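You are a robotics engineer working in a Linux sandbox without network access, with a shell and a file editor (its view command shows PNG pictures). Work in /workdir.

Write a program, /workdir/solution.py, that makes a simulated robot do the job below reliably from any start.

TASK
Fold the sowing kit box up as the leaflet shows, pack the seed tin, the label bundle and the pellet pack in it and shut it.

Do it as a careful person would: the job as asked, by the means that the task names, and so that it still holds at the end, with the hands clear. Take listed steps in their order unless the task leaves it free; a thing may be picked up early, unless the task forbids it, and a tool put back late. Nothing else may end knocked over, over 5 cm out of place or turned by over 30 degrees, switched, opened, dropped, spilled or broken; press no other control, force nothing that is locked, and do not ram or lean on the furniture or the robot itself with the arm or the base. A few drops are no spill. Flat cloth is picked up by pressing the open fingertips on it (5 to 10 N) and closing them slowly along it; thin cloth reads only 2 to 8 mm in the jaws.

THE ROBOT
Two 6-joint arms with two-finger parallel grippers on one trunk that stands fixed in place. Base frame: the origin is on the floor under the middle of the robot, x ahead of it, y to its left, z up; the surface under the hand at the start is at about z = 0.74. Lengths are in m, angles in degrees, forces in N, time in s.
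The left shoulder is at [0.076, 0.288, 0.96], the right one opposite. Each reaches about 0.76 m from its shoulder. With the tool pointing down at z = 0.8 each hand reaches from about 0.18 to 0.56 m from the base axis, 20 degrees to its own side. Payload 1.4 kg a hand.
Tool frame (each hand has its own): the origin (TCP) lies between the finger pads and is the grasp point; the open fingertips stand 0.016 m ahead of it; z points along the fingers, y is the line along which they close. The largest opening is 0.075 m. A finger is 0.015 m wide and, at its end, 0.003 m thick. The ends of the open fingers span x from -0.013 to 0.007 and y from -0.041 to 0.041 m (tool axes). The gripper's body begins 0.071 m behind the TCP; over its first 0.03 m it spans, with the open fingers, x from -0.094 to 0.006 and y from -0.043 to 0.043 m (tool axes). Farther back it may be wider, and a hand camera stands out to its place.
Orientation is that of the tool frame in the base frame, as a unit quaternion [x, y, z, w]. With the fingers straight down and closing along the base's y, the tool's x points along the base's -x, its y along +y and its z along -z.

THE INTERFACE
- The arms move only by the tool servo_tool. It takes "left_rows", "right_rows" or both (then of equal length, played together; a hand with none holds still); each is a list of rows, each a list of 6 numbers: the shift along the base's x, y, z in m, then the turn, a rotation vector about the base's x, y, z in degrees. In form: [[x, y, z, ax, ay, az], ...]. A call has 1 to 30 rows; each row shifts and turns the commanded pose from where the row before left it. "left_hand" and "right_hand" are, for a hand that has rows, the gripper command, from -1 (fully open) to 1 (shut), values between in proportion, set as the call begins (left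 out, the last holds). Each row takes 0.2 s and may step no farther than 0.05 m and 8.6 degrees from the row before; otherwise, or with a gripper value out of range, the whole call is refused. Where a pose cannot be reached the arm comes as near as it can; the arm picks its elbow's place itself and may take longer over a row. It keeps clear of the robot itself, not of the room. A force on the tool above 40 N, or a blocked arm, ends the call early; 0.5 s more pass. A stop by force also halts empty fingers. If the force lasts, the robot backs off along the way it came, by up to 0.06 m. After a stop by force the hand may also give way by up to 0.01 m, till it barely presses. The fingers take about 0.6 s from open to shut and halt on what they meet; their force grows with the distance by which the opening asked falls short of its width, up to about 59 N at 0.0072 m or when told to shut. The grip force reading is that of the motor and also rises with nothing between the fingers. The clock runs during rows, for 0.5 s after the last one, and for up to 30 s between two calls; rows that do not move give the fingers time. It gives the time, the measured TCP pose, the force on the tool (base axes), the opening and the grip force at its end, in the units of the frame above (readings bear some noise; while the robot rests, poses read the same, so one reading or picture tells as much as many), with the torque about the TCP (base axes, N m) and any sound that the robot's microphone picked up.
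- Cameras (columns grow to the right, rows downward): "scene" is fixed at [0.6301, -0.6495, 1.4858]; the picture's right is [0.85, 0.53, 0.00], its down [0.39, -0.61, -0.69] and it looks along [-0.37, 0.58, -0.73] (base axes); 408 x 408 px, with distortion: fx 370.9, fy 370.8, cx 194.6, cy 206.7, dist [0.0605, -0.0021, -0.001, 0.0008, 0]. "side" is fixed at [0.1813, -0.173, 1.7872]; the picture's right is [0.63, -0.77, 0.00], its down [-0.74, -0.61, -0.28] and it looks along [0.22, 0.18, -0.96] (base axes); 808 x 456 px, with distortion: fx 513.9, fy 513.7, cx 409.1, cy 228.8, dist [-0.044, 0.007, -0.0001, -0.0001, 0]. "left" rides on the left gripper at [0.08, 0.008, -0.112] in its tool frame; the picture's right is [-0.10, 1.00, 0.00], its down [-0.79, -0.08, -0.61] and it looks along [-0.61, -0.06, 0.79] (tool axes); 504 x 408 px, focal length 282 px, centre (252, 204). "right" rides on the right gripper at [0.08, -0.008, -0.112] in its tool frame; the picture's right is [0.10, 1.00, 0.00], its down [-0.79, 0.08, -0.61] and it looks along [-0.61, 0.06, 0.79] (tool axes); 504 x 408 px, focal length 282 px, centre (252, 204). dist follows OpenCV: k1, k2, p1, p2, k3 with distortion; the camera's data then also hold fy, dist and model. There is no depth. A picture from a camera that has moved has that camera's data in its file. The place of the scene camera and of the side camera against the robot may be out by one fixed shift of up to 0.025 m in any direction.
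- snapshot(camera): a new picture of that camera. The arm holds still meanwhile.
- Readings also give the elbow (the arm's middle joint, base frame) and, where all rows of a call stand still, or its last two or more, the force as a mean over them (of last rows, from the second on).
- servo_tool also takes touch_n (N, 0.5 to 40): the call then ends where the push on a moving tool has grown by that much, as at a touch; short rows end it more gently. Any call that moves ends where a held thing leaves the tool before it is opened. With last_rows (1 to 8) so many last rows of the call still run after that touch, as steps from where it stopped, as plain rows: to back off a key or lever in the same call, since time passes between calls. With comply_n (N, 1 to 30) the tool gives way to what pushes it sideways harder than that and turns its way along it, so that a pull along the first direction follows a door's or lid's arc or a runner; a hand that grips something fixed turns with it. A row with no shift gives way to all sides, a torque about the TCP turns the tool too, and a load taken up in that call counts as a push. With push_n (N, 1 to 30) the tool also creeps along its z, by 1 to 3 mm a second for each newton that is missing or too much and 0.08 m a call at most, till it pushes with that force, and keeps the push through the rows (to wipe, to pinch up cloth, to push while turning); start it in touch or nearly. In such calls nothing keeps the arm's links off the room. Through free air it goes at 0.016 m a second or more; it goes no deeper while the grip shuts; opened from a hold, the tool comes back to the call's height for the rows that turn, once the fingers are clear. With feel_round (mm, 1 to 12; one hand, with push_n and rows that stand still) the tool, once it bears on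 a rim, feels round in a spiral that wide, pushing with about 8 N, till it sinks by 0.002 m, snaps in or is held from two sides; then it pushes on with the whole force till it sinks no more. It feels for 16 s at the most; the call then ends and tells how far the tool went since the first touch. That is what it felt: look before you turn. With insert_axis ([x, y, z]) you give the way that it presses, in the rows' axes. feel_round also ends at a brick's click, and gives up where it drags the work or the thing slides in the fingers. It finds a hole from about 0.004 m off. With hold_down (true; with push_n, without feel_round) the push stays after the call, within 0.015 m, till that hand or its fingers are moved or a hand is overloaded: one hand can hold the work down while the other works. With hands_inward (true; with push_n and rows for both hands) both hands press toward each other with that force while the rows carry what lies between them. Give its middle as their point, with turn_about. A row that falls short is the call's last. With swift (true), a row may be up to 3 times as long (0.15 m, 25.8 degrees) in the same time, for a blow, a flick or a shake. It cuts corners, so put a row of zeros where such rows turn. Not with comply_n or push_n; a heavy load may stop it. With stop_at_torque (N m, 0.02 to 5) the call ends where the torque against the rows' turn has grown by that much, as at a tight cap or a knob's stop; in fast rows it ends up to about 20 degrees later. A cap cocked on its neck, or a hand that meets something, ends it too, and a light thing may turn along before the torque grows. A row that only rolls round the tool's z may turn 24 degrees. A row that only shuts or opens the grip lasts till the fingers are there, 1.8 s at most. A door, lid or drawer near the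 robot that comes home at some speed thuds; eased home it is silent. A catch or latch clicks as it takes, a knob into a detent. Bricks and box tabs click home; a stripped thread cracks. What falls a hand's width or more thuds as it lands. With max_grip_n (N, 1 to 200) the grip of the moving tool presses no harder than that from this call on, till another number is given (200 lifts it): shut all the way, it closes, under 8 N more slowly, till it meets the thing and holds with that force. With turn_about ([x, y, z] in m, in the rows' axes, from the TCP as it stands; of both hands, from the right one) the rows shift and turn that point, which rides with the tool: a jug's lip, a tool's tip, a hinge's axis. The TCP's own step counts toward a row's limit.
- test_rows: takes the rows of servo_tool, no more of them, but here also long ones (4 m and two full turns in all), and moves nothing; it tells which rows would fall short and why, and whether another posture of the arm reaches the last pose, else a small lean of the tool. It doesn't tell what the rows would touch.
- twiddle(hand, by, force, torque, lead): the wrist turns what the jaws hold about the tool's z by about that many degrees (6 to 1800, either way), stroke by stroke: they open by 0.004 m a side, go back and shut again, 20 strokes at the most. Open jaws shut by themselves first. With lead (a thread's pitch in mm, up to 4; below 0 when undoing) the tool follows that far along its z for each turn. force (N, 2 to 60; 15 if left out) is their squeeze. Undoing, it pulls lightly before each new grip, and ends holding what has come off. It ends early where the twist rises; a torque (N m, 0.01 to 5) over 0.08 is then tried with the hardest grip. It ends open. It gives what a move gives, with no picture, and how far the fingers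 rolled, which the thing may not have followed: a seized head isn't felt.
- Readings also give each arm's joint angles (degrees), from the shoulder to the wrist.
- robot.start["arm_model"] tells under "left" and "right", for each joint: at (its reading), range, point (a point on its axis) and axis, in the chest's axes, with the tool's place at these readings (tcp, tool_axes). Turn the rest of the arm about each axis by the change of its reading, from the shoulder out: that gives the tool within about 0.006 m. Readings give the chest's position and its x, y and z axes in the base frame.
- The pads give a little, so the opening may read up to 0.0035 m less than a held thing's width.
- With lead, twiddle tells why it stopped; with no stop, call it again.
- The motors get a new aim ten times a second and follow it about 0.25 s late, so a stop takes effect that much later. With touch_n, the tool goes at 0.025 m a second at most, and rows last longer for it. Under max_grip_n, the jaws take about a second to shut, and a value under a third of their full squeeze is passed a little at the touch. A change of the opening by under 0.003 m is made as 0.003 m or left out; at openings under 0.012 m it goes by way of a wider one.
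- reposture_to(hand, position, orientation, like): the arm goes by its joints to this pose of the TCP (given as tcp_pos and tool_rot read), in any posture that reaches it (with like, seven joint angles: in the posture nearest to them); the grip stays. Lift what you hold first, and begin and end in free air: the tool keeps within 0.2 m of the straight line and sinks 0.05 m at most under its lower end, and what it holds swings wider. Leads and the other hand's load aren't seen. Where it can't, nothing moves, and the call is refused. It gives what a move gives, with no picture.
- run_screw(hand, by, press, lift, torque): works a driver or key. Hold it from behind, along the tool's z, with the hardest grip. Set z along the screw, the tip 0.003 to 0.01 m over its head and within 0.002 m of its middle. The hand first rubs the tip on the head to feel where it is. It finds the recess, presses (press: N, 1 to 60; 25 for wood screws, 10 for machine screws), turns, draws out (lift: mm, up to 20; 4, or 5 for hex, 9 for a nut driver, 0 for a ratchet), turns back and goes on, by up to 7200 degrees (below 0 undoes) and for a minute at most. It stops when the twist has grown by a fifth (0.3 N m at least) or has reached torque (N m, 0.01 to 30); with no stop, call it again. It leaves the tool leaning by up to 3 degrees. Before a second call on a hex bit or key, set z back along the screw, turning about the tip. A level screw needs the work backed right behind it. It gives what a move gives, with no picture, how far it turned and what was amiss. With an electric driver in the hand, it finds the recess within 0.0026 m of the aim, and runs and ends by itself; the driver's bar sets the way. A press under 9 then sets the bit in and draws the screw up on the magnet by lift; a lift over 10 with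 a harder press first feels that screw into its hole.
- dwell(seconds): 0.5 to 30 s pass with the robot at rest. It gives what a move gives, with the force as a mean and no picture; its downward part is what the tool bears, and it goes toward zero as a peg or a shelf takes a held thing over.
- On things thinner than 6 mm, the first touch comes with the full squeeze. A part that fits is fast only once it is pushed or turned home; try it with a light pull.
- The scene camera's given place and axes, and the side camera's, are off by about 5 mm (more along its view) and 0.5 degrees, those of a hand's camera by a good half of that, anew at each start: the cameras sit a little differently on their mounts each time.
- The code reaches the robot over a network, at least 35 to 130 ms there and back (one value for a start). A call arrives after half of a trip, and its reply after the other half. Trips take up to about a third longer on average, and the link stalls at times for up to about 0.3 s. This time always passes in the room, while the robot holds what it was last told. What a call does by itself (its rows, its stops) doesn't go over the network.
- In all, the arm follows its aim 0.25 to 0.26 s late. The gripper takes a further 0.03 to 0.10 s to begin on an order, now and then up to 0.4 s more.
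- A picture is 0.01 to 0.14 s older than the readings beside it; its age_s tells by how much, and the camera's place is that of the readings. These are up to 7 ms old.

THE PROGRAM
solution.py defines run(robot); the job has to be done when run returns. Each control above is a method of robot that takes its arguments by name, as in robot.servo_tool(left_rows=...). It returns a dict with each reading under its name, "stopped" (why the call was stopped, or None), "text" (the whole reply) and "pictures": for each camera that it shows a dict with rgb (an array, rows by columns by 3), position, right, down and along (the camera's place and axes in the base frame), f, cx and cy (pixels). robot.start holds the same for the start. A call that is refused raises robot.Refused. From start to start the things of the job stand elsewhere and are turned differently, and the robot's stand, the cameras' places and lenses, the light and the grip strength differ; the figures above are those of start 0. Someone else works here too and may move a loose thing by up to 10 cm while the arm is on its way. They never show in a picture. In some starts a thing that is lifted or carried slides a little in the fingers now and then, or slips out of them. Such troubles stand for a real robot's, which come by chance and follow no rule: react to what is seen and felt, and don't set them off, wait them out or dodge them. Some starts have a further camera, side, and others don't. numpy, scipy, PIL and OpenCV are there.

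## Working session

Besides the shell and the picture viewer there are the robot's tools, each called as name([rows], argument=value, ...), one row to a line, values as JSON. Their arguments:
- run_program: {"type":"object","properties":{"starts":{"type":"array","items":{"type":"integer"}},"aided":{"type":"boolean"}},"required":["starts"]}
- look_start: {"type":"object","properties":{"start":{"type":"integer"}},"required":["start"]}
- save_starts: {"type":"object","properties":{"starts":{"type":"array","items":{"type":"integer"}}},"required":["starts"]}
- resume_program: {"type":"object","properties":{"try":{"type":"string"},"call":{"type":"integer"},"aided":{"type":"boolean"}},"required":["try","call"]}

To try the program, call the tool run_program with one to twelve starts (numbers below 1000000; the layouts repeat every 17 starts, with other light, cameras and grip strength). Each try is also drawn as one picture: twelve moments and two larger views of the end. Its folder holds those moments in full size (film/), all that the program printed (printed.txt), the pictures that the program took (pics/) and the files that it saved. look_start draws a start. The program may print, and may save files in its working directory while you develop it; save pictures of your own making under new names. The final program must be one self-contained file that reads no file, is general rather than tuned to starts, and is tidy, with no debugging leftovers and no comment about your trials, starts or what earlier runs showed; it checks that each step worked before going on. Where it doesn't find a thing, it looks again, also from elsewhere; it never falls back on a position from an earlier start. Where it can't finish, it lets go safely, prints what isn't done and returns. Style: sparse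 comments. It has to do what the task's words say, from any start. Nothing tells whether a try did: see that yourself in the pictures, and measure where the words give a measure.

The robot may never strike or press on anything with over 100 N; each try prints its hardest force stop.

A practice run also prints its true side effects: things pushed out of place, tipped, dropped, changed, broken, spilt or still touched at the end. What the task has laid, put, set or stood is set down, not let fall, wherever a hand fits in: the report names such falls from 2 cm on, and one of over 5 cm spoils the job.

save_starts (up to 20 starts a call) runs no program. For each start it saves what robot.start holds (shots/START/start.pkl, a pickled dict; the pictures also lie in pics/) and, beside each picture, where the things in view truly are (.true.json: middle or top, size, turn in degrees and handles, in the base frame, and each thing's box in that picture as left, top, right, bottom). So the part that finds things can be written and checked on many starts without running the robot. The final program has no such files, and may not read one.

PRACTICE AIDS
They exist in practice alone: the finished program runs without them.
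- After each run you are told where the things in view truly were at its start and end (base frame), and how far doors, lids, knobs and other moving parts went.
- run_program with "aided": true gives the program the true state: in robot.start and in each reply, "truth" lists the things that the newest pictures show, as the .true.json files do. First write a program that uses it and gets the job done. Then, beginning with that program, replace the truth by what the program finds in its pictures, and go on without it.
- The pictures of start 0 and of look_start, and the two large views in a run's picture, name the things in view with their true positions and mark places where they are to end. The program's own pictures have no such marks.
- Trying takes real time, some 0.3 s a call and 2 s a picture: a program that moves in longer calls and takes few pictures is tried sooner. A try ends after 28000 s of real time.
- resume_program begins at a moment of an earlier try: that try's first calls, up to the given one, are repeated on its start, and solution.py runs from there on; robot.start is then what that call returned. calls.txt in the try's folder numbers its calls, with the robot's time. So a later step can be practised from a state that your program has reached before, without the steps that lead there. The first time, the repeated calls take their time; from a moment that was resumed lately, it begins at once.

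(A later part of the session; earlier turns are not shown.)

View /workdir/runs/077_start0/film.png

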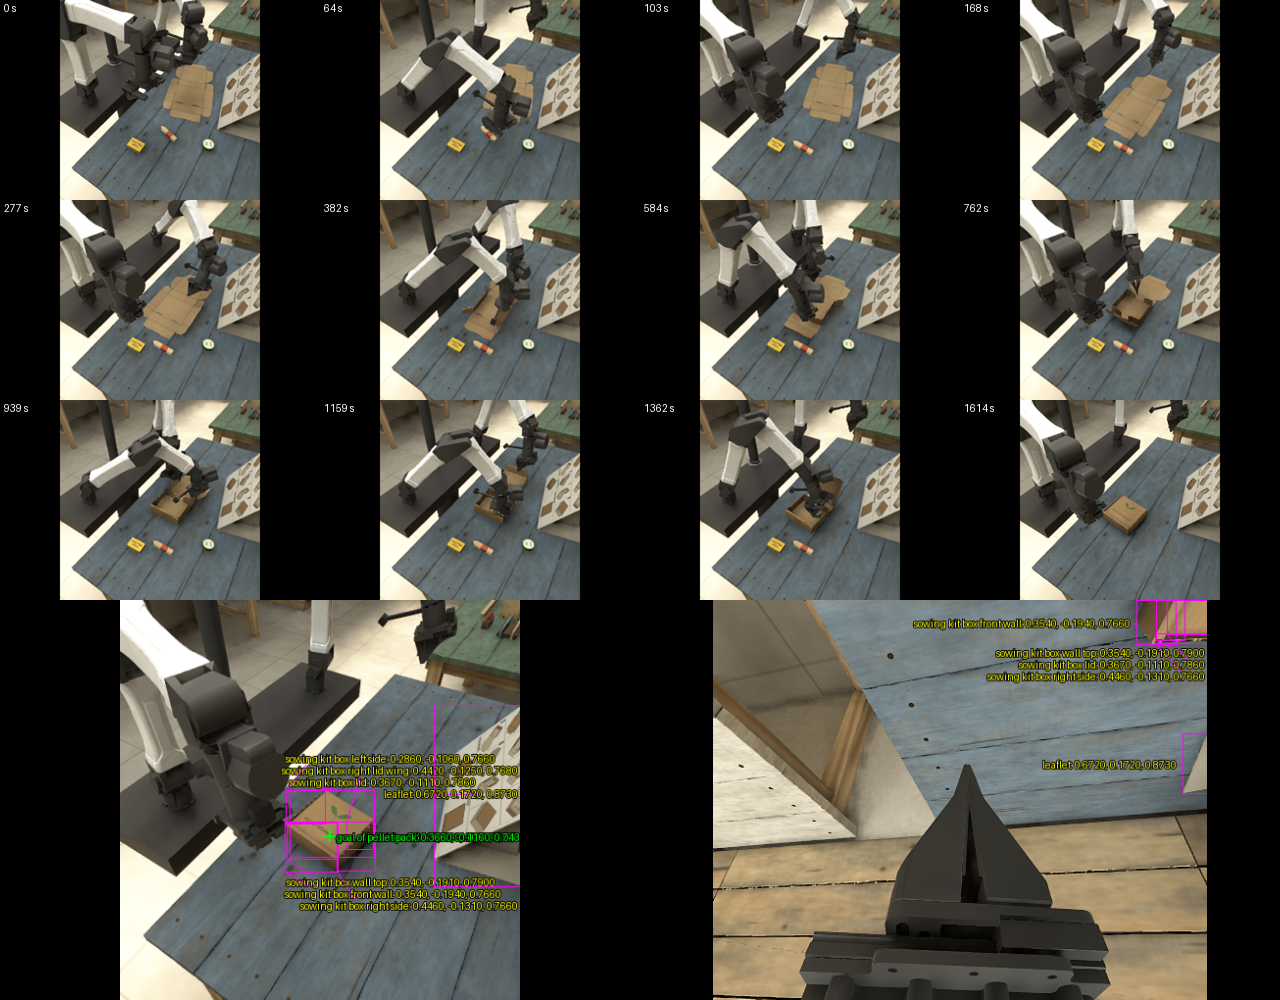

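```bash
cd /workdir && n=$(grep -n 'STEP lift the left lid wing' runs/077_start0/out.txt | head -1 | cut -d: -f1); tail -n +$n runs/077_start0/out.txt | grep -E '^[^# ]|^  [a-z]' | cut -c1-210
```

```text
STEP lift the left lid wing 1
lift left lid wing left -1 7 42 [-74.0 211.0 3.0]
  closed 37.0 7 asked 35.7
  shut 34.8 12
  rolled 34.4 10
LOOK #490 t847 cpu0.5 box 373 -52 -1.1 err 2.8 -2.4 0.1 FW=90 WT=78 IW=101 LS=92 LFE=90 LBE=86 LLW=17 RS=92? RFE=90? RBE=82 bundle[18 -10]5 t pack[5 -12]-3
STEP lift the right lid wing 1
lift right lid wing left 1 0 48 [74.0 211.0 3.0]
  closed 37.4 14 asked 35.7
  shut 37.0 13
  rolled 10.7 0
LOOK #506 t883 cpu0.5 box 368 -53 -1.2 err -0.6 -2.2 -0.2 FW=90 WT=78 IW=101 LS=92 LFE=90? LBE=86 LLW=17 RS=92 RFE=90 RBE=82 RLW=20 bundle[11 -3]1 t pack[5 -12]-3
STEP lift the lid flap 1
lift lid flap left 1 0 48 [0.0 264.6 3.0]
  closed 40.0 14 asked 37.5
  shut 40.0 14
  rolled 35.5 13
LOOK #525 t917 cpu0.5 box 370 -54 -0.9 err 1.4 -3.4 0.2 FW=90 WT=78 IW=101 LF=21 LS=92 LFE=90 LBE=86 LLW=17 RS=92 RFE=90 RBE=82 RLW=20 bundle[15 -11]5 t pack[4 -14]-5
STEP fold the left lid wing in 1
left lid wing left -1 0 0.013 -25 hold right [60.0 135.0 3.0] [0.01 -0.50 0.87]
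LOOK #555 t973 cpu0.7 box 356 -51 -3.7 err 0.5 -2.2 0.2 FW=90 WT=78 IW=101 LF=21 LS=92 LFE=90 LBE=86 LLW=50 RS=92? RFE=90 RBE=82 RLW=20 bundle[12 -2]2 t pack[2 -6]-1
STEP slide the box within reach 3
shift 71.1 [29 11 4] left [-2 248 3] [-0.00 -0.00 1.00] right [-4 -2 3] [-0.00 -0.00 1.00]
LOOK #573 t1005 cpu0.2 box 378 -39 -1.9 err -0.4 -2.3 -0.0 FW=90 WT=78 IW=101 LF=21 LS=92 LFE=90 LBE=86 LLW=50 RS=92 RFE=90 RBE=82 RLW=20 bundle[10 -4]-2
STEP fold the left lid wing in 2
left lid wing left 1 -10 0.013 -25 hold right [0.0 110.0 3.0] [-0.18 -0.19 0.97]
LOOK #596 t1048 cpu0.5 box 379 -39 -2.0 err 0.8 -1.9 -0.0 FW=90 WT=78 IW=101 LF=21 LS=92 LFE=90 LBE=86 LLW=91(-5) RS=92? RFE=90? RBE=82 RLW=20 bundle[11 -4]-2
STEP fold the right lid wing in 1
right lid wing left -1 0 -0.013 -10 hold right [-35.0 110.0 3.0] [-0.18 -0.19 0.97]
LOOK #624 t1100 cpu0.4 box 380 -37 -0.3 err -0.1 -1.7 -0.2 FW=90 WT=78 IW=101 LF=21 LS=92 LFE=90? LBE=86 LLW=91 RS=92 RFE=90 RBE=82 RLW=95(+2) bundle[11 -2]-3 t pack[13 -10]-78
STEP fold the lid flap in 1
lid flap left 1 0 0 -25 hold right [0.0 110.0 3.0] [-0.18 -0.18 0.97]
LOOK #645 t1137 cpu0.5 box 383 -36 -0.3 err 2.9 -1.4 -0.2 FW=90? WT=78 IW=101? LF=61 LS=92 LFE=90 LBE=86 LLW=91 RS=92 RFE=90? RBE=82 RLW=95 bundle[16 -10]4 t pack[7 -7]-50
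STEP lift the lid 1
lid 17.1 left 1 10 hold right [-0.0 -15.0 3.0] [0.00 -0.26 0.97]
jaws 0.0026
LOOK #677 t1184 cpu0.9 box 381 -36 -0.7 err 0.3 -1.3 0.1 FW=90 WT=78 IW=101 BW=18(-7) L=-0(+7) LF=61 LS=91 LFE=90 LBE=86 LLW=91 RS=89?(+2) RFE=90? RBE=82 RLW=95 bundle[11 -2]-1
STEP fold the back wall up 1
lid 8.7 left [-0.20 0.74 0.64] [-0.98 -0.09 -0.20] hold right [-20.0 -20.0 3.0] [-0.18 -0.19 0.97]
LOOK #720 t1242 cpu1.0 box 380 -93 -5.9 err -0.9 -2.3 -0.2 FW=90? WT=78 IW=101 BW=10(-5) L=21(+5) LF=61 LS=91 LFE=90 LBE=86 LLW=91 RS=89(+3) RFE=90? RBE=82 RLW=95 bundle[10 -2]-1
STEP fold the back wall up 2
lid 3.9 left [-0.38 0.66 0.64] [-0.91 -0.15 -0.38] hold right [0.0 -30.0 3.0] [-0.50 -0.05 0.87]
LOOK #747 t1288 cpu1.0 box 379 -98 -6.9 err 0.3 -1.8 0.2 FW=90 WT=78 IW=101 BW=10 L=34(-2) LF=60(+2) LS=91 LFE=90 LBE=86 LLW=91 RS=89 RFE=90 RBE=82 RLW=95 bundle[12 -2]-2
STEP fold the back wall up 3
lid 5.8 left [-0.20 0.74 0.64] [-0.98 -0.09 -0.20] hold right [-0.0 -30.0 3.0] [-0.50 -0.06 0.87]
LOOK #780 t1339 cpu1.0 box 374 -105 -8.0 err 1.2 -3.6 -0.0 FW=90 WT=78 IW=101 BW=36(+5) L=33(-8) LF=61(+9) LS=91 LFE=90 LBE=86 LLW=91 RS=88 RFE=90 RBE=84 RLW=95 bundle[13 -4]1
STEP pack the seed tin 1
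carry seed tin right [-0.43 -0.25 0.87] to [341 -100 743] -8
HOVER #784 t1347 cpu0.0 box 374 -105 -8.0 err 1.2 -3.6 -0.1 FW=90 WT=78 IW=101 BW=36 L=33 LF=61 LS=91? LFE=90 LBE=86? LLW=91? RS=88 RFE=90 RBE=84 RLW=95 ed tin[4 -1] bundle[13 -4]1 t pack[2 -5]-1
  held 52.2
LOOK #805 t1383 cpu0.3 box 372 -99 -8.2 err -1.3 2.4 -0.3 FW=90 WT=78 IW=101 BW=36? L=33 LF=61 LS=91 LFE=90 LBE=86? LLW=91 RS=88 RFE=90 RBE=84? RLW=95 bundle[10 1]1
STEP pack the label bundle 1
carry label bundle right [-0.26 -0.00 0.97] to [378 -52 743] -8
HOVER #809 t1390 cpu0.1 box 372 -99 -8.2 err -1.3 2.4 -0.2 FW=90 WT=78 IW=101 BW=36 L=33? LF=61? LS=91 LFE=90 LBE=86 LLW=91? RS=88 RFE=90 RBE=84 RLW=95 ed tin[-2 3] bundle[14 -3]1 t pack[-1 1]-2
  held 20.0
LOOK #830 t1426 cpu0.3 box 372 -99 -8.0 err -0.7 2.4 -0.1 FW=90 WT=78 IW=101 BW=36? L=33 LF=61 LS=91 LFE=90 LBE=86? LLW=91 RS=88 RFE=90 RBE=84? RLW=95 bundle[12 2]2
STEP pack the pellet pack 1
carry pellet pack right [-0.00 -0.00 1.00] to [401 -107 743] 82
HOVER #834 t1433 cpu0.0 box 372 -99 -8.0 err -0.7 2.4 -0.0 FW=90 WT=78 IW=101 BW=36 L=33? LF=61 LS=91 LFE=90 LBE=86 LLW=91? RS=88 RFE=90 RBE=84 RLW=95? ed tin[-1 3] bundle[12 2]2 t pack[-0 -3]-0
  held 0.0
TROUBLE the pellet pack is not in the jaws
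LOOK #848 t1456 cpu0.3 box 372 -99 -8.1 err -0.7 2.4 -0.1 FW=90 WT=78 IW=101 BW=36? L=33 LF=61 LS=91 LFE=90 LBE=86? LLW=91 RS=88 RFE=90 RBE=84? RLW=95 bundle[12 1]0
STEP pack the pellet pack 2
carry pellet pack right [-0.00 -0.00 1.00] to [401 -107 743] 82
HOVER #852 t1463 cpu0.0 box 372 -99 -8.1 err -0.7 2.4 -0.1 FW=90 WT=78 IW=101 BW=36 L=33? LF=61 LS=91 LFE=90 LBE=86 LLW=91? RS=88 RFE=90 RBE=84 RLW=95? ed tin[-1 3] bundle[12 1]0 t pack[0 -4]-0
  held 44.0
LOOK #872 t1497 cpu0.3 box 373 -98 -8.0 err -0.2 2.5 -0.1 FW=90 WT=78 IW=101 BW=36? L=33 LF=61 LS=91 LFE=90 LBE=86? LLW=91 RS=88 RFE=90 RBE=84? RLW=95 bundle[12 2]-0
STEP shut the lid 1
shut 39.1 left 1 0 right [-0.00 -0.79 0.62] [-1.00 0.00 -0.00]
LOOK #912 t1554 cpu0.9 box 366 -122 -9.2 err -0.3 -6.0 -0.2 FW=90 WT=78 IW=101 BW=50(-9) L=43(+8) LF=66(+13) LS=90 LFE=90 LBE=87 LLW=90(+2) RS=89 RFE=90 RBE=87?(-4) RLW=93 bundle[11 -7]-4
STEP shut the lid 2
shut 39.1 left 1 0 right [-0.00 -0.79 0.62] [-1.00 0.00 -0.00]
LOOK #949 t1608 cpu0.9 box 363 -119 -9.2 err -2.7 -1.0 -0.2 FW=90 WT=78 IW=101 BW=88 L=95 LF=85(+13) LS=90 LFE=90 LBE=90(-2) LLW=90(+2) RS=90 RFE=90 RBE=89?(-6) RLW=93 bundle[11 -5]-4
DONE
```

```bash
cd /workdir && cat > seg <<'E'
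#!/bin/bash
# seg RUN FROM TO : full log between two call numbers
./oe $1 | awk -v a=$2 -v b=$3 '{ if (match($0,/^#[0-9]+/)) n=substr($0,2,RLENGTH-1)+0; if (n>=a && n<=b) print }' | cut -c1-${W:-230}
E
chmod +x seg; ./seg 077_start0 678 780
```

```text
#678 L[-23 419 246] w0 f[-1 0 0]
#679 R[-15 -19 76] w0 f[0 -1 0]
#680 R[-14 -18 14] w0 f[-1 0 -2]
#681 R[-19 -23 2] w0 f[1 0 -1]
#682 R[-20 -23 0] w0 f[-1 0 -12]
#683 L[-1 278 81] w0 f[0 0 0]
#684 L[0 279 42] w0 f[0 0 -1]
#685 L[-1 253 40] w0 f[-1 -1 2]
#686 L[-1 243 40] w0 f[-1 -1 1] R[-19 -23 1] w0 f[0 -1 -11]  box 381 -35 -0.9 | err 0 0 [1 -2 0] ff [0 0 0.2] felt [0.7 -1.5 -1.0]
#687 L[-1 232 68] w0 f[-1 -1 1] R[-20 -22 1] w0 f[0 1 -10] L=3 | err 6 6 [0 1 0] slid [-1 1 0] ff [0 -0.2 0.4] felt [0.8 -1.4 -0.8]
#688 L[-1 222 93] w0 f[0 -1 1] R[-20 -23 1] w0 f[-1 2 -9] L=5 | err 12 12 [0 -2 0] slid [-1 1 0] ff [0 -0.4 0.6] felt [0.7 -1.7 -0.8]
#689 L[0 203 115] w0 f[0 -2 0] R[-20 -22 1] w0 f[0 0 -9] L=7 LBE=87 | err 18 18 [-1 1 -1] slid [-1 1 0] ff [0 -0.7 0.6] felt [0.3 -1.5 -0.8]
#690 L[-2 183 130] w0 f[2 -1 0] R[-20 -23 1] w0 f[0 0 -9] L=9 | err 25 25 [1 -1 1] slid [-1 1 0] ff [0 -0.9 0.5] felt [0.2 -1.7 -0.4]
#691 L[-1 161 132] w0 f[0 -2 0] R[-20 -23 1] w0 f[-1 0 -10] LF=60 LBE=88 | err 32 32 [1 1 -1] slid [0 1 0] ff [0 -1.1 0.4] felt [0.7 -2.8 -0.9]
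#692 L[0 154 108] w0 f[-1 -1 -2] R[-20 -22 1] w0 f[-1 1 -9] L=8 | err 38 37 [-2 2 -5] slid [-1 2 0] ff [0 -1.5 0.6] felt [1 -4.3 -2.3]
#693 L[-1 147 87] w0 f[1 -2 -2] R[-21 -21 1] w0 f[0 1 -9] BW=47 L=10 LF=63 box 381 -35 -0.7 | err 43 42 [0 3 -8] slid [-1 2 0] ff [0 -2 0.8] felt [1.3 -5.5 -4.0]
#694 L[1 150 80] w0 f[2 -11 -11] R[-21 -21 1] w0 f[-1 2 -12] BW=37 L=20 LF=68 box 381 -37 -1.1 | err 48 43 [-3 -4 -22] slid [-1 1 0] ff [0 -1.8 0.6] felt [4.5 -14.6 -14.4]
#695 L[2 152 61] w0 f[1 -1 0] R[-35 19 2] w0 f[0 2 -5] BW=31 L=28 LF=61 LBE=86 box 374 -46 -2.0 | err 48 49 [-20 34 -3] slid [-22 32 0] ff [0 -1.8 0.6] felt [1.5 -4.6 -4.1]
#696 L[-22 186 51] w0 f[-1 -1 0] R[-32 15 1] w0 f[1 -3 -6] BW=25 L=22 box 375 -48 -2.0 | err 48 49 [6 -5 6] slid [-18 26 0] ff [0 -1.8 0.6] felt [0.3 -1.2 -0.5]
#697 L[-22 189 52] w0 f[1 -1 -1] R[-31 14 1] w0 f[1 -3 -7] BW=23 L=21 box 378 -55 -1.1 | err 48 49 [9 -9 5] slid [-14 17 0] ff [0 -1.8 0.6] felt [0.8 -2.9 -2.0]
#698 L[-17 180 56] w0 f[1 -1 -2] R[-31 13 1] w0 f[1 -2 -8] BW=21 L=26 LF=65 | err 48 48 [4 0 1] slid [-14 17 0] ff [0 -1.8 0.6] felt [1.4 -4.6 -3.8]
#699 L[-18 181 56] w0 f[0 -1 -1] R[-32 15 1] w0 f[0 -1 -7]  box 379 -56 -1.1 | err 48 48 [4 0 1] slid [-14 18 0] ff [0 -1.8 0.6] felt [1.5 -4.8 -4.0]
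#700 L[-18 181 56] w0 f[0 -1 -1] R[-32 15 1] w0 f[1 0 -7] | err 48 48 [4 0 1] slid [-14 18 0] ff [0 -1.8 0.6] felt [1.4 -4.5 -3.7]
#701 L[-18 181 56] w0 f[1 -1 0] R[-32 15 1] w0 f[0 -1 -8] | err 48 48 [4 0 1] slid [-14 17 0] ff [0 -1.8 0.6] felt [1.4 -4.5 -3.8]
#702 L[-18 181 56] w0 f[0 -1 -1] R[-32 15 1] w0 f[1 -1 -8] | err 48 48 [4 0 1] slid [-14 17 0] ff [0 -1.8 0.6] felt [1.4 -4.6 -3.8]
#703 L[-18 181 56] w0 f[0 -2 -2] R[-32 15 1] w0 f[0 0 -7] | err 48 48 [4 0 1] slid [-14 17 0] ff [0 -1.8 0.6] felt [1.4 -4.5 -3.8]
#704 L[-18 181 56] w0 f[1 0 -1] R[-32 15 1] w0 f[1 -2 -7] | err 48 48 [4 0 1] slid [-14 17 0] ff [0 -1.8 0.6] felt [1.4 -4.5 -3.8]
#705 L[-18 181 56] w0 f[1 -2 -1] R[-32 15 1] w0 f[0 -1 -9] | err 48 48 [4 0 1] slid [-14 17 0] ff [0 -1.8 0.6] felt [1.4 -4.5 -3.8]
#706 L[-18 181 56] w0 f[0 0 -1] R[-32 15 1] w0 f[1 -1 -9] | err 48 48 [4 0 1] slid [-14 17 0] ff [0 -1.8 0.6] felt [1.4 -4.5 -3.8]
#707 L[-18 181 56] w0 f[1 -1 -1] R[-32 15 1] w0 f[1 -1 -7]  box 379 -56 -1.2 | err 48 48 [4 0 1] slid [-14 17 0] ff [0 -1.8 0.6] felt [1.4 -4.5 -3.8]
#708 L[-18 181 56] w0 f[0 -1 -2] R[-32 15 1] w0 f[0 -1 -8] | err 48 48 [4 0 1] slid [-14 17 0] ff [0 -1.8 0.6] felt [1.4 -4.5 -3.8]
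#709 L[-18 181 56] w0 f[-1 -1 -1] R[-32 15 1] w0 f[0 -1 -9] | err 48 48 [4 0 1] slid [-14 17 0] ff [0 -1.8 0.6] felt [1.4 -4.5 -3.8]
#710 L[-18 181 56] w0 f[1 -1 -2] R[-32 15 1] w0 f[1 -1 -7] | err 48 48 [4 0 1] slid [-14 17 0] ff [0 -1.8 0.6] felt [1.3 -4.5 -3.7]
#711 L[-18 181 56] w0 f[0 -1 -1] R[-32 14 1] w0 f[0 -1 -7] | err 48 48 [4 0 1] slid [-14 17 0] ff [0 -1.8 0.6] felt [1.3 -4.5 -3.7]
#712 L[-18 181 56] w0 f[0 -2 -1] R[-32 14 1] w0 f[1 -1 -9] | err 48 48 [4 0 1] slid [-14 17 0] ff [0 -1.8 0.6] felt [1.4 -4.6 -3.8]
#713 L[-14 189 28] w0 f[0 -9 -8] R[-33 18 0] w0 f[1 1 -11] BW=0 L=41 LF=84 box 382 -79 -3.2 | err 0 5 [-7 -21 -23] slid [-11 -1 0] ff [0 -2.5 -0.4] felt [3 -14 -12.7]
#714 L[-15 177 38] w0 f[3 -15 -14] R[-34 27 1] w0 f[-1 6 -8] L=46 LF=80 box 381 -84 -4.2 | err 0 11 [-9 1 -33] slid [-12 3 0] ff [0 -2.5 -0.4] felt [4.6 -18.5 -17.2]
#715 L[-28 275 98] w0 f[1 1 1] R[-33 25 0] w0 f[0 0 -13] BW=10 L=21 LF=61 box 381 -91 -5.8
#716 R[-35 23 72] w0 f[0 0 1]
#717 R[-68 59 303] w0 f[1 0 0]
#719 L[-103 263 276] w0 f[0 0 0]  box 381 -91 -5.7
LOOK #720 t1242 cpu1.0 box 380 -93 -5.9 err -0.9 -2.3 -0.2 FW=90? WT=78 IW=101 BW=10(-5) L=21(+5) LF=61 LS=91 LFE=90 LBE=86 LLW=91 RS=89(+3) RFE=90? RBE=82 RLW=95 bundle[10 -2]-1
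STEP fold the back wall up 2
lid 3.9 left [-0.38 0.66 0.64] [-0.91 -0.15 -0.38] hold right [0.0 -30.0 3.0] [-0.50 -0.05 0.87]
#721 L[-66 471 248] w0 f[0 1 0]
#722 R[3 -33 74] w0 f[0 0 -1]  box 381 -91 -5.8
#723 R[5 -33 15] w0 f[0 0 0]
#724 R[-1 -38 3] w0 f[1 0 -3]
#725 R[-4 -38 1] w0 f[-1 -2 -10]
#726 L[0 254 105] w0 f[0 0 -1]  box 381 -91 -5.9
#727 L[0 253 65] w0 f[0 0 0]
#728 L[-1 241 64] w0 f[1 -1 0]
#729 L[0 230 63] w0 f[-1 -1 0] R[-4 -39 1] w0 f[-1 -3 -8] L=22 | err 0 0 [0 -2 -1] slid [0 -1 0] ff [0 -0.1 0.2] felt [1 -1.7 -1.3]
#730 L[-1 217 86] w0 f[2 0 0] R[-5 -37 1] w0 f[-3 -1 -7] L=25 | err 7 7 [0 1 2] slid [-1 1 0] ff [0 -0.2 0.3] felt [0.2 -1 -0.3]
#731 L[-3 203 110] w0 f[-1 -1 1] R[-4 -39 1] w0 f[-1 -1 -8] L=29 | err 14 14 [3 -2 0] slid [0 -1 0] ff [0 -0.4 0.3] felt [0.2 -0.8 -0.1]
#732 L[-1 182 128] w0 f[-1 -1 0] R[-5 -37 1] w0 f[-1 -1 -7] L=34 | err 22 23 [0 2 -1] slid [-1 0 0] ff [0 -0.6 0.3] felt [1.1 -1.8 -1.0]
#733 L[0 162 136] w0 f[-1 0 1] R[-4 -37 1] w0 f[-2 -1 -8] L=41 box 380 -91 -5.8 | err 31 31 [-1 0 -1] slid [-1 1 0] ff [0 -0.9 0.3] felt [1.2 -2.1 -1.4]
#734 L[2 153 114] w0 f[0 0 -1] R[-5 -37 1] w0 f[-1 0 -7] | err 37 36 [-2 2 -7] slid [-1 1 0] ff [0 -1.3 0.5] felt [1.9 -3.8 -2.7]
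#735 L[1 148 89] w0 f[-2 -1 1] R[-5 -36 1] w0 f[-3 1 -7] L=38 LF=60 box 380 -91 -6.0 | err 42 41 [-3 2 -5] slid [-2 2 0] ff [0 -1.8 0.7] felt [1.4 -4.2 -2.9]
#736 L[-3 144 62] w0 f[2 -1 -1] R[-4 -36 2] w0 f[-2 2 -6] BW=26 L=41 box 380 -91 -5.9 | err 47 47 [2 1 -1] slid [-1 2 0] ff [0 -1.9 0.8] felt [1.3 -3.5 -2.9]
#737 L[1 140 39] w0 f[2 -2 -2] R[-5 -36 1] w0 f[-2 1 -7] BW=22 L=44 | err 53 52 [-2 -3 -3] slid [-1 2 0] ff [0 -1 0.4] felt [1.9 -4.8 -5.0]
#738 L[4 132 22] w0 f[5 -6 -7] R[-5 -35 2] w0 f[-3 2 -8] BW=0 L=70 box 380 -92 -6.2 | err 58 57 [-6 -1 -6] slid [-2 2 0] ff [0 -2.7 0.2] felt [2.4 -8.2 -7.4]
#739 L[4 132 22] w0 f[3 -5 -6] R[-4 -34 2] w0 f[-3 4 -7] | err 58 57 [-6 0 -6] slid [-1 3 0] ff [0 -2.7 0.2] felt [2.5 -8.3 -7.4]
#740 L[7 132 21] w0 f[3 -5 -4] R[-4 -35 2] w0 f[0 0 -11] L=69 box 380 -94 -7.0 | err 0 5 [-11 -5 -16] slid [-1 -1 0] ff [0 -2.5 0.1] felt [2.4 -8.8 -7.1]
#741 L[7 131 21] w0 f[2 -7 -6] R[-5 -33 2] w0 f[-2 5 -10] | err 0 5 [-12 -2 -16] slid [-2 1 0] ff [0 -2.5 0.1] felt [3.1 -10.2 -8.4]
#742 L[-5 225 98] w0 f[0 1 0] R[-4 -37 1] w0 f[-1 -1 -8] L=34 box 379 -96 -7.1
#743 R[-5 -39 75] w0 f[0 -1 1] L=33
#744 R[-53 5 306] w0 f[1 0 1] BW=10 box 379 -96 -7.0
#746 L[-111 222 308] w0 f[0 0 0] L=34 box 379 -96 -7.1
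LOOK #747 t1288 cpu1.0 box 379 -98 -6.9 err 0.3 -1.8 0.2 FW=90 WT=78 IW=101 BW=10 L=34(-2) LF=60(+2) LS=91 LFE=90 LBE=86 LLW=91 RS=89 RFE=90 RBE=82 RLW=95 bundle[12 -2]-2
STEP fold the back wall up 3
lid 5.8 left [-0.20 0.74 0.64] [-0.98 -0.09 -0.20] hold right [-0.0 -30.0 3.0] [-0.50 -0.06 0.87]
#748 L[-76 477 246] w0 f[0 0 0]
#749 R[5 -33 76] w0 f[0 0 0] BW=11 box 379 -96 -7.0
#750 R[6 -33 16] w0 f[1 0 -1]
#751 R[-2 -38 3] w0 f[2 1 -4]
#752 R[-3 -40 2] w0 f[-2 -1 -8] BW=10 L=33 box 378 -96 -7.1
#753 L[-1 228 126] w0 f[-1 -1 0]
#754 L[1 229 86] w0 f[0 -1 -2] L=34 box 378 -97 -7.1
#755 L[1 228 86] w0 f[0 -1 -1]
#756 L[1 226 86] w0 f[0 0 0]
#757 L[0 218 85] w0 f[-2 0 -1] R[-5 -39 1] w0 f[-1 -1 -7] L=35 | err 0 0 [-1 -3 0] slid [-1 0 0] ff [0 -0.1 0.1] felt [0.9 -2 -1.2]
#758 L[-2 202 106] w0 f[-1 0 1] R[-5 -37 1] w0 f[-2 0 -6] L=37 box 378 -97 -7.2 | err 9 9 [1 1 1] slid [-2 1 0] ff [0 -0.2 0.2] felt [1.1 -1.7 -0.9]
#759 L[-2 186 126] w0 f[-2 -1 1] R[-5 -38 1] w0 f[-2 0 -5] L=42 | err 19 18 [0 -1 1] slid [-2 1 0] ff [0 -0.3 0.2] felt [0.8 -1.5 -0.6]
#760 L[-3 165 140] w0 f[0 0 1] R[-5 -38 1] w0 f[-3 -1 -6] L=47 box 378 -97 -7.1 | err 30 30 [2 0 0] slid [-2 1 0] ff [0 -0.5 0.2] felt [0.3 -1.3 -0.4]
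#761 L[2 156 119] w0 f[0 -1 -1] R[-5 -38 2] w0 f[-3 -2 -6] L=50 | err 36 35 [-3 2 -7] slid [-1 1 0] ff [0 -0.8 0.3] felt [0.6 -2.7 -1.6]
#762 L[0 151 92] w0 f[0 -1 -2] R[-5 -37 2] w0 f[-1 0 -6] L=48 | err 41 40 [-1 2 -3] slid [-2 2 0] ff [0 -1.2 0.5] felt [0.8 -3.5 -2.2]
#763 L[0 146 68] w0 f[1 -2 0] R[-4 -37 2] w0 f[-1 0 -8] BW=20 L=46 box 377 -97 -7.1 | err 46 46 [1 2 -2] slid [-2 2 0] ff [0 -1.6 0.6] felt [0.7 -3.4 -2.1]
#764 L[2 142 43] w0 f[0 -1 -1] R[-4 -37 2] w0 f[-2 1 -7] BW=14 L=50 | err 52 51 [-1 -1 -2] slid [-2 2 0] ff [0 -0.9 0.4] felt [1 -4 -3.4]
#765 L[-4 129 21] w0 f[0 0 0] R[-5 -36 2] w0 f[-2 2 -6] BW=17 L=48 box 377 -98 -7.8 | err 57 57 [1 5 -1] slid [-3 2 0] ff [0 -2.8 0.2] felt [0.4 -2.9 -2.1]
#766 L[-5 129 4] w0 f[0 -1 -3] R[-5 -36 2] w0 f[-2 0 -6] L=44 | err 60 60 [3 -1 1] slid [-2 1 0] ff [0 -2.5 0.1] felt [1.1 -3.8 -2.6]
#767 L[-5 126 8] w0 f[0 1 -1] R[-5 -37 2] w0 f[-2 0 -7] BW=19 | err 0 1 [3 2 -3] slid [-2 1 0] ff [0 -2.5 0.1] felt [0.6 -2.5 -1.1]
#768 L[-3 120 21] w0 f[-2 -1 3] R[-5 -37 2] w0 f[-2 0 -6] BW=24 L=42 box 377 -98 -7.9 | err 5 7 [0 5 -3] slid [-3 1 0] ff [0 -2.9 1.2] felt [0.6 -1.6 -0.3]
#769 L[-2 116 31] w0 f[0 -2 3] R[-4 -38 2] w0 f[-1 0 -8] BW=31 L=36 box 376 -98 -7.9 tilt1 | err 11 11 [0 -1 -1] slid [-3 0 0] ff [0 -4.1 2.2] felt [0.5 -3 0.7]
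#770 L[1 115 30] w0 f[-1 -2 2] R[-5 -36 2] w0 f[0 2 -8] BW=32 RS=88 RBE=83 box 376 -99 -7.7 tilt1 | err 15 12 [-2 -6 5] slid [-3 0 0] ff [0 -2.4 2.2] felt [0.2 -3.1 0.9]
#771 L[0 110 35] w0 f[0 -2 2] R[-4 -36 2] w0 f[0 0 -8] BW=41 L=35 LBE=87 RBE=84 box 376 -99 -7.8 tilt1 | err 16 15 [-1 -3 1] slid [-3 0 0] ff [0 -2.7 2.2] felt [0.6 -4.5 0.8]
#772 L[0 100 39] w0 f[0 -4 1] R[-5 -36 2] w0 f[-1 1 -6] BW=55 LBE=88 RBE=86 box 376 -99 -7.9 | err 19 19 [-2 0 -1] slid [-3 0 0] ff [0 -3.3 2.0] felt [0.5 -5.1 0.5]
#773 L[0 86 43] w0 f[0 -3 0] R[-4 -36 2] w0 f[-2 3 -8] BW=76 L=36 LBE=89 RBE=88 box 375 -99 -8.0 | err 24 26 [-1 4 -3] slid [-3 0 0] ff [0 -4.3 1.3] felt [-0.3 -4 0.0]
#774 L[-1 78 45] w0 f[1 -4 -1] R[-4 -36 2] w0 f[-1 0 -6] BW=90 L=32 LBE=90 RBE=90 box 375 -100 -8.0 | err 30 30 [0 1 -3] slid [-3 0 0] ff [0 -4.9 -0.1] felt [-0.1 -5.2 -1.8]
#775 L[-2 224 97] w0 f[0 0 1] R[-4 -38 1] w0 f[-2 0 -8] L=33 LF=61 LBE=86 box 375 -100 -7.8
#776 R[-3 -39 75] w0 f[0 1 1]  box 373 -101 -8.0
#777 R[-43 -2 303] w0 f[0 0 0] BW=36 RBE=84 box 373 -101 -8.1
#779 L[-105 222 308] w0 f[-1 0 0]  box 373 -101 -8.0
LOOK #780 t1339 cpu1.0 box 374 -105 -8.0 err 1.2 -3.6 -0.0 FW=90 WT=78 IW=101 BW=36(+5) L=33(-8) LF=61(+9) LS=91 LFE=90 LBE=86 LLW=91 RS=88 RFE=90 RBE=84 RLW=95 bundle[13 -4]1
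STEP pack the seed tin 1
carry seed tin right [-0.43 -0.25 0.87] to [341 -100 743] -8
```

```bash
cd /workdir && W=200 ./seg 077_start0 526 555; echo; W=160 ./seg 077_start0 831 848;  echo; W=200 ./seg 077_start0 873 948
```

```text
#526 L[-16 434 247] w0 f[1 0 1]
#527 R[59 138 78] w0 f[-2 -2 0]
#528 R[62 138 17] w0 f[-3 -4 1]
#529 R[57 134 5] w0 f[3 2 -3]
#530 R[55 133 3] w0 f[-1 0 -14]
#531 L[-100 207 72] w51 f[-1 0 0]
#532 L[-100 207 12] w51 f[-1 -1 0]
#533 L[-89 203 11] w51 f[4 2 0] R[52 133 3] w0 f[-3 0 -12] LLW=13 box 368 -50 -1.8 | err 0 5 [-4 2 -2] slid [-2 0 0] ff [4.4 0 -0.9] felt [4.3 0.2 -2.9]
#534 L[-86 204 18] w51 f[1 0 3] R[53 133 3] w0 f[-3 0 -10] LLW=24 box 366 -49 -2.2 | err 10 9 [3 0 0] slid [-2 0 0] ff [2.7 0 0.8] felt [2.7 0.3 -0.7]
#535 L[-89 204 21] w44 f[3 0 2] R[52 133 2] w0 f[-2 -1 -12] L=1 LLW=29 box 364 -47 -3.9 | err 14 11 [6 -4 1] slid [-1 1 0] ff [2.5 0 1.8] felt [3 -0.1 0.6]
#536 L[-88 205 24] w40 f[4 -1 1] R[53 134 2] w0 f[-3 -1 -13] L=0 LLW=34 box 362 -47 -4.3 | err 16 13 [7 -5 1] slid [-1 1 0] ff [2.7 0 1.7] felt [4.2 -0.5 -0.2]
#537 L[-88 205 25] w38 f[5 -1 2] R[53 134 2] w0 f[-3 -1 -12] LLW=37 box 361 -46 -5.0 | err 17 14 [6 -7 1] slid [-2 1 0] ff [2.8 0 1.6] felt [4.9 -0.9 -0.7]
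#538 L[-88 205 26] w38 f[5 -1 1] R[52 134 3] w0 f[-3 0 -12] LLW=38 | err 18 15 [6 -6 1] slid [-2 1 0] ff [2.9 0 1.5] felt [5.7 -1.4 -1.3]
#539 L[-88 204 26] w36 f[6 -2 -1] R[52 134 3] w0 f[-3 0 -12] LLW=39 box 361 -46 -5.1 | err 19 16 [7 -6 1] slid [-2 1 0] ff [3 0 1.4] felt [6.7 -1.8 -1.9]
#540 L[-88 204 27] w33 f[8 -3 0] R[52 134 3] w0 f[-4 -1 -12] LLW=41 | err 20 16 [8 -6 1] slid [-2 2 0] ff [3.2 0 1.3] felt [7.8 -2 -2.9]
#541 L[-88 204 27] w33 f[8 -2 -3] R[52 135 3] w0 f[-4 0 -11] | err 20 17 [7 -5 1] slid [-2 2 0] ff [3.2 0 1.3] felt [8.4 -2.3 -3.2]
#542 L[-87 204 28] w33 f[10 -3 -2] R[51 135 3] w0 f[-3 1 -11] LLW=42 | err 21 17 [8 -6 1] slid [-2 2 0] ff [3.3 0 1.2] felt [9.7 -2.5 -4.4]
#543 L[-87 204 28] w33 f[9 -3 -3] R[52 135 3] w0 f[-5 1 -11] | err 21 18 [7 -5 1] slid [-2 2 0] ff [3.3 0 1.2] felt [10.4 -2.9 -5.0]
#544 L[-88 203 29] w31 f[10 -2 -4] R[50 135 3] w0 f[-5 2 -10] LLW=44 box 361 -46 -5.9 | err 22 18 [8 -6 0] slid [-2 2 0] ff [3.4 0 1.0] felt [11.7 -3.1 -6.5]
#545 L[-87 203 30] w31 f[12 -4 -4] R[50 136 4] w0 f[-6 0 -10] LLW=46 box 361 -47 -6.7 | err 22 20 [5 -7 0] slid [0 1 0] ff [3.4 0 1.0] felt [12 -3.5 -7.2]
#546 L[-86 204 33] w24 f[12 -3 -9] R[50 136 3] w0 f[-6 1 -12] LLW=53 box 362 -48 -7.1 | err 26 23 [4 -8 -2] slid [2 -1 0] ff [3.8 0 0.4] felt [14.1 -4 -10.6]
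#547 L[16 147 71] w20 f[1 0 -1] R[49 135 4] w0 f[-4 2 -10] LLW=59 box 356 -49 -3.9 | err 30 49 [-89 61 -36] slid [-13 1 0] ff [4 0 -0.3] felt [3.6 -0.4 -4.0]
#548 L[-60 200 9] w20 f[0 0 0] R[51 134 2] w0 f[-2 0 -13]  box 355 -49 -3.9 | err 55 57 [17 2 7] slid [-12 -1 0] ff [1.8 0 -5.2] felt [1.6 0.5 -3.9]
#549 L[-59 202 7] w20 f[6 1 -10] R[52 133 2] w0 f[2 0 -14] LLW=57 | err 60 60 [19 0 2] slid [-10 -1 0] ff [0.6 0 -5.8] felt [6.8 2.1 -12.8]
#550 L[-78 202 86] w40 f[0 -1 0] R[54 132 2] w0 f[1 0 -14] LLW=50
#551 R[51 131 71] w0 f[0 -2 1]
#552 R[-93 8 197] w0 f[-1 0 0]  box 355 -49 -3.8
#554 L[-113 268 217] w0 f[0 -1 0]  box 355 -49 -3.9
LOOK #555 t973 cpu0.7 box 356 -51 -3.7 err 0.5 -2.2 0.2 FW=90 WT=78 IW=101 LF=21 LS=92 LFE=90 LBE=86 LLW=50 RS=92? RFE=90 RBE=82 RLW=20 bundle[12 -2]2 t pack[2 -6]-1
STEP slide the box within reach 3
shift 71.1 [29 11 4] left [-2 248 3] [-0.00 -0.00 1.00] right [-4 -2 3] [-0.00 -0.00 1.00]

#831 L[-77 479 245] w0 f[-2 -1 -1]
#832 R[0 -233 86] w75 f[-1 0 -1]
#833 R[0 -233 86] w75 f[0 0 0]
HOVER #834 t1433 cpu0.0 box 372 -99 -8.0 err -0.7 2.4 -0.0 FW=90 WT=78 IW=101 BW=36 L=33? LF=61 LS=91 LFE=90 LBE=86 LLW=91? RS=88 RFE=90 RBE=84 RLW=95? ed tin[-
#835 R[0 -238 31] w75 f[1 -1 -1]
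#836 R[0 -238 5] w75 f[0 0 0]
#837 R[0 -239 5] w75 f[0 0 -1]
#838 R[0 -238 4] w75 f[-1 1 0]
#839 R[-1 -238 3] w0 f[0 0 0]
#840 R[-1 -238 3] w0 f[0 0 0]
  held 0.0
TROUBLE the pellet pack is not in the jaws
#841 L[-78 482 244] w0 f[0 1 0]
#842 R[-1 -239 3] w0 f[0 0 0]
#843 R[-2 -240 101] w0 f[-1 0 0]
#844 R[31 -282 242] w0 f[2 1 1]
#845 R[-38 -65 281] w0 f[0 0 1]
#847 L[-84 162 312] w0 f[1 1 1]
LOOK #848 t1456 cpu0.3 box 372 -99 -8.1 err -0.7 2.4 -0.1 FW=90 WT=78 IW=101 BW=36? L=33 LF=61 LS=91 LFE=90 LBE=86? LLW=91 RS=88 RFE=90 RBE=84? RLW=95 bundle[12
STEP pack the pellet pack 2
carry pellet pack right [-0.00 -0.00 1.00] to [401 -107 743] 82

#873 L[-77 480 245] w0 f[-2 0 -1]
#874 R[-1 -110 76] w0 f[-1 1 1]
#875 R[1 -87 36] w0 f[1 0 -1]
#876 R[1 -85 36] w0 f[-1 1 0]
#877 L[-1 230 86] w48 f[1 0 -1]
#878 L[1 201 46] w48 f[0 0 0]
#879 L[-2 163 42] w48 f[-2 -1 0]  box 373 -101 -7.9
#880 L[-2 161 44] w48 f[0 -1 0]
#881 L[-2 141 45] w48 f[-1 0 0] R[-1 -79 35] w0 f[0 1 1] BW=38 L=35 LBE=87 box 374 -100 -8.0 | err 0 1 [1 5 -1] slid [0 -1 0] ff [0 -1 0.0] felt [0.9 -2.7 -0.8]
#882 L[-1 130 53] w48 f[0 -1 2] R[-6 -80 38] w0 f[1 3 -1] BW=46 RBE=85 box 374 -96 -8.1 | err 6 6 [-5 0 1] slid [-6 3 0] ff [0 -1.7 0.0] felt [0.6 -1.7 -0.4]
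#883 L[-9 121 60] w48 f[-1 -1 1] R[-4 -82 37] w0 f[-2 1 1] BW=52 L=38 LBE=88 RBE=86 box 373 -95 -7.9 | err 11 10 [6 -4 -1] slid [-4 2 0] ff [0 -2.2 0.0] felt [0.7 -2.4 -0.7]
#884 L[-5 104 64] w48 f[2 -1 0] R[-6 -81 37] w0 f[0 2 -1] BW=62 L=42 RBE=87 | err 15 16 [-1 2 -2] slid [-6 3 0] ff [0 -2.6 0.0] felt [0.7 -2.5 -0.8]
#885 L[-6 90 63] w48 f[-3 0 1] R[-6 -80 37] w0 f[0 1 0] BW=70 L=46 LBE=89 RBE=88 | err 21 21 [0 0 0] slid [-6 3 0] ff [0 -3.3 -0.4] felt [0.3 -2.5 -1.0]
#886 L[-6 77 62] w48 f[1 -1 -1] R[-4 -81 38] w0 f[0 1 1] BW=79 L=47 RBE=89 box 373 -95 -7.7 | err 26 26 [3 -1 -1] slid [-4 3 0] ff [0 -3.8 -0.8] felt [0.5 -3.8 -1.1]
#887 L[-5 63 57] w48 f[2 -2 -2] R[-4 -80 39] w0 f[0 1 1] BW=89 L=50 LBE=90 RBE=90 box 373 -95 -7.9 | err 31 32 [1 2 1] slid [-4 4 0] ff [0 -4.4 -1.2] felt [0.7 -3.9 -1.3]
#888 L[-4 59 49] w48 f[1 -3 -1] R[-5 -80 39] w0 f[0 2 0] BW=90 L=67 | err 40 40 [-1 0 2] slid [-5 4 0] ff [0 -4.5 -2.0] felt [0.8 -3.1 -2.1]
#889 L[-3 61 48] w48 f[-1 1 -3] R[-2 -83 36] w0 f[-2 1 2] L=69
#890 R[-4 -121 119] w0 f[0 -1 1] LS=90
#891 R[-3 -79 119] w0 f[-2 1 1]
#892 R[-4 -77 121] w0 f[-1 0 0]
#893 L[-4 60 48] w48 f[0 1 -2] R[-2 -73 108] w0 f[-1 -1 -1] | err 0 0 [-3 4 0] slid [-5 5 0] ff [0 0.3 -0.7] felt [0.1 3.5 -2.5]
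#894 L[-5 59 50] w48 f[-1 -1 0] R[-7 -64 97] w0 f[0 2 0] L=67 box 372 -99 -7.9 | err 11 15 [1 -4 2] slid [-6 -1 0] ff [0 1.5 -1.9] felt [0.2 3.3 -2.5]
#895 L[-5 60 48] w48 f[-1 -1 -2] R[-7 -65 90] w0 f[-1 1 -1] BW=89 L=72 | err 27 23 [1 1 -3] slid [-7 0 0] ff [0 4.1 -2.5] felt [0.3 4.9 -3.0]
#896 L[-6 60 48] w48 f[-1 -4 -1] R[-7 -61 85] w0 f[0 5 -2] BW=86 L=76 LF=75 LBE=89 RBE=89 | err 36 32 [0 1 -3] slid [-7 1 0] ff [0 5.8 -2.1] felt [0.1 7.8 -3.9]
#897 L[-6 60 49] w48 f[0 -6 1] R[-5 -59 83] w0 f[1 6 -3] BW=85 LF=93 | err 40 37 [-1 1 -2] slid [-7 0 0] ff [0 6.6 -1.7] felt [-0.1 9.9 -4.8]
#898 L[-6 62 55] w48 f[2 -3 -2] R[-5 -44 77] w0 f[0 4 -1] L=66 LF=122 box 367 -111 -8.8 | err 40 40 [0 -13 3] slid [-9 -11 0] ff [0 6.6 -1.7] felt [0 6.8 -2.2]
#899 L[-5 68 56] w48 f[1 -2 -7] R[-5 -35 70] w0 f[0 2 0] BW=83 L=65 LF=114 box 366 -117 -8.8
#900 L[-5 68 55] w48 f[3 -4 -9] R[-5 -36 62] w0 f[0 2 2] BW=84 L=67 LF=118
#901 L[-6 66 55] w48 f[2 -3 -11] R[-5 -36 55] w0 f[0 1 3] BW=85 L=69 LF=122
#902 L[-6 71 59] w48 f[1 -4 -15] R[-5 -69 92] w0 f[0 3 3] BW=83 L=66 LF=54 box 366 -117 -9.0
#903 R[-4 -55 87] w0 f[0 4 2] BW=82 L=63 LF=78
#904 R[-4 -50 43] w0 f[1 2 0] BW=85 L=74 LF=103 LLW=90
#905 R[-4 -52 40] w0 f[0 1 0] L=76 LF=102 box 366 -116 -9.0
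#906 R[-4 -53 39] w0 f[0 2 -6] LF=103
#907 L[-5 95 117] w48 f[1 0 1] BW=62 L=49 LF=66 RLW=93 box 366 -116 -8.9
#908 R[-5 -43 131] w0 f[1 0 0] LBE=88 RBE=87 box 366 -116 -9.0
#909 L[-76 140 238] w0 f[0 0 0] L=43 RS=89 box 366 -116 -8.9
#911 R[-37 -109 239] w0 f[0 -1 0] BW=50 LBE=87 box 366 -116 -9.0
LOOK #912 t1554 cpu0.9 box 366 -122 -9.2 err -0.3 -6.0 -0.2 FW=90 WT=78 IW=101 BW=50(-9) L=43(+8) LF=66(+13) LS=90 LFE=90 LBE=87 LLW=90(+2) RS=89 RFE=90 RBE=87?(-4) RLW=93 bundle[11 -7]-4
STEP shut the lid 2
shut 39.1 left 1 0 right [-0.00 -0.79 0.62] [-1.00 0.00 -0.00]
#913 L[-79 495 246] w0 f[0 0 -1]  box 366 -116 -8.9
#914 R[0 -119 77] w0 f[0 0 0] RBE=86
#915 R[2 -97 37] w0 f[2 1 -1]  box 366 -116 -9.0
#916 R[0 -94 35] w0 f[0 0 0]
#917 L[1 198 98] w48 f[0 0 -1]
#918 L[2 166 59] w48 f[1 -1 -1]
#919 L[0 129 56] w48 f[1 0 0]
#920 L[0 128 57] w48 f[0 0 -1]
#921 L[0 110 58] w48 f[2 -1 -1] R[-1 -84 36] w0 f[-1 0 0] BW=58 LBE=88 RBE=87 box 366 -117 -9.0 | err 0 4 [0 7 -2] slid [-1 1 0] ff [0 -1 0.0] felt [0.2 -2.2 -0.8]
#922 L[-3 101 61] w48 f[-1 0 1] R[-2 -82 38] w0 f[-1 1 0] BW=64 L=45 | err 11 10 [2 -2 1] slid [-2 3 0] ff [0 -2.2 0.0] felt [0.5 -1.6 -0.5]
#923 L[-3 90 62] w48 f[-3 -1 0] R[-3 -82 38] w0 f[-1 0 0] BW=70 L=47 RBE=88 box 366 -118 -9.0 | err 17 15 [1 -3 0] slid [-3 2 0] ff [0 -2.9 -0.1] felt [0.4 -1.9 -0.6]
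#924 L[-3 78 62] w48 f[1 -1 0] R[-4 -81 38] w0 f[0 0 0] BW=78 L=48 LBE=89 | err 22 23 [0 2 -1] slid [-4 3 0] ff [0 -3.4 -0.5] felt [0.3 -2.4 -0.8]
#925 L[-3 65 58] w48 f[1 -1 1] R[-3 -81 38] w0 f[0 0 1] BW=86 L=52 RBE=89 | err 30 30 [1 0 0] slid [-3 3 0] ff [0 -4.3 -1.2] felt [0.1 -3 -0.9]
#926 L[-3 59 53] w48 f[2 -2 1] R[-3 -81 38] w0 f[0 1 0] BW=90 L=63 LBE=90 RBE=90 | err 39 39 [0 0 -1] slid [-3 3 0] ff [0 -4.5 -1.9] felt [0.4 -3.9 -2.2]
#927 L[-3 61 49] w48 f[1 -1 -2] R[-2 -83 36] w0 f[0 -1 -1] BW=88 L=72 RBE=89
#928 R[-3 -120 117] w0 f[0 1 1]  box 366 -118 -9.1
#929 R[-1 -77 117] w0 f[-1 1 0]  box 366 -118 -9.0
#930 R[-2 -77 118] w0 f[-2 2 0]
#931 L[-3 61 49] w48 f[1 0 -1] R[0 -69 106] w0 f[0 0 -1] | err 0 0 [-3 3 0] slid [-3 6 0] ff [0 0.4 -0.7] felt [-0.2 2.5 -1.8]
#932 L[-4 59 49] w48 f[0 -2 -2] R[-5 -65 95] w0 f[0 1 -1] BW=90 L=69 RBE=90 box 366 -119 -9.2 | err 12 16 [2 -3 2] slid [-3 3 0] ff [0 1.6 -1.7] felt [-0.2 2.4 -1.6]
#933 L[-2 61 48] w48 f[-1 1 -1] R[-4 -63 87] w0 f[2 1 0] BW=87 L=75 LF=70 LBE=89 RBE=89 box 365 -119 -9.2 | err 30 27 [2 2 -1] slid [-3 5 0] ff [0 4.2 -2.1] felt [0.2 4.3 -2.0]
#934 L[-4 60 48] w48 f[0 -5 -2] R[-4 -60 84] w0 f[1 7 -4] BW=86 L=77 LF=84 box 366 -118 -8.8 | err 40 33 [0 2 -4] slid [-4 5 0] ff [0 5.9 -1.6] felt [0.7 9.6 -4.5]
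#935 L[-4 58 49] w48 f[0 -8 -2] R[1 -60 81] w0 f[0 6 -1] L=76 LF=92 box 366 -118 -9.0 | err 40 39 [-5 0 0] slid [-4 3 0] ff [0 5.9 -1.6] felt [0.1 10.4 -4.8]
#936 L[-4 60 47] w48 f[1 -5 -6] R[-2 -60 71] w0 f[1 6 0] L=80 LF=109 box 366 -118 -8.8
#937 L[-4 61 46] w48 f[1 -5 -8] R[-2 -61 62] w0 f[0 5 1] L=83 LF=110 box 366 -118 -9.0
#938 L[-4 61 46] w48 f[2 -5 -9] R[-2 -62 52] w0 f[0 5 2] BW=87 L=86
#939 L[-4 61 40] w48 f[1 -2 -8] R[-2 -86 99] w0 f[0 0 2] BW=88 L=95 LF=85 LBE=90 RBE=90
#940 R[-2 -46 103] w0 f[1 1 0]
#941 R[-2 -48 52] w0 f[-1 -1 0] RBE=89
#942 R[-3 -53 43] w0 f[0 1 0] RBE=90
#943 R[-3 -53 42] w0 f[1 0 -5]
#944 L[-5 71 121] w48 f[1 -1 1]
#945 R[-4 -47 132] w0 f[0 0 1] RBE=89
#946 L[-80 117 236] w0 f[-1 1 -1] RS=90 box 366 -118 -9.1
#948 R[-41 -130 239] w0 f[0 -1 0]  box 366 -118 -9.0
LOOK #949 t1608 cpu0.9 box 363 -119 -9.2 err -2.7 -1.0 -0.2 FW=90 WT=78 IW=101 BW=88 L=95 LF=85(+13) LS=90 LFE=90 LBE=90(-2) LLW=90(+2) RS=90 RFE=90 RBE=89?(-6) RLW=93 bundle[11 -5]-4
```

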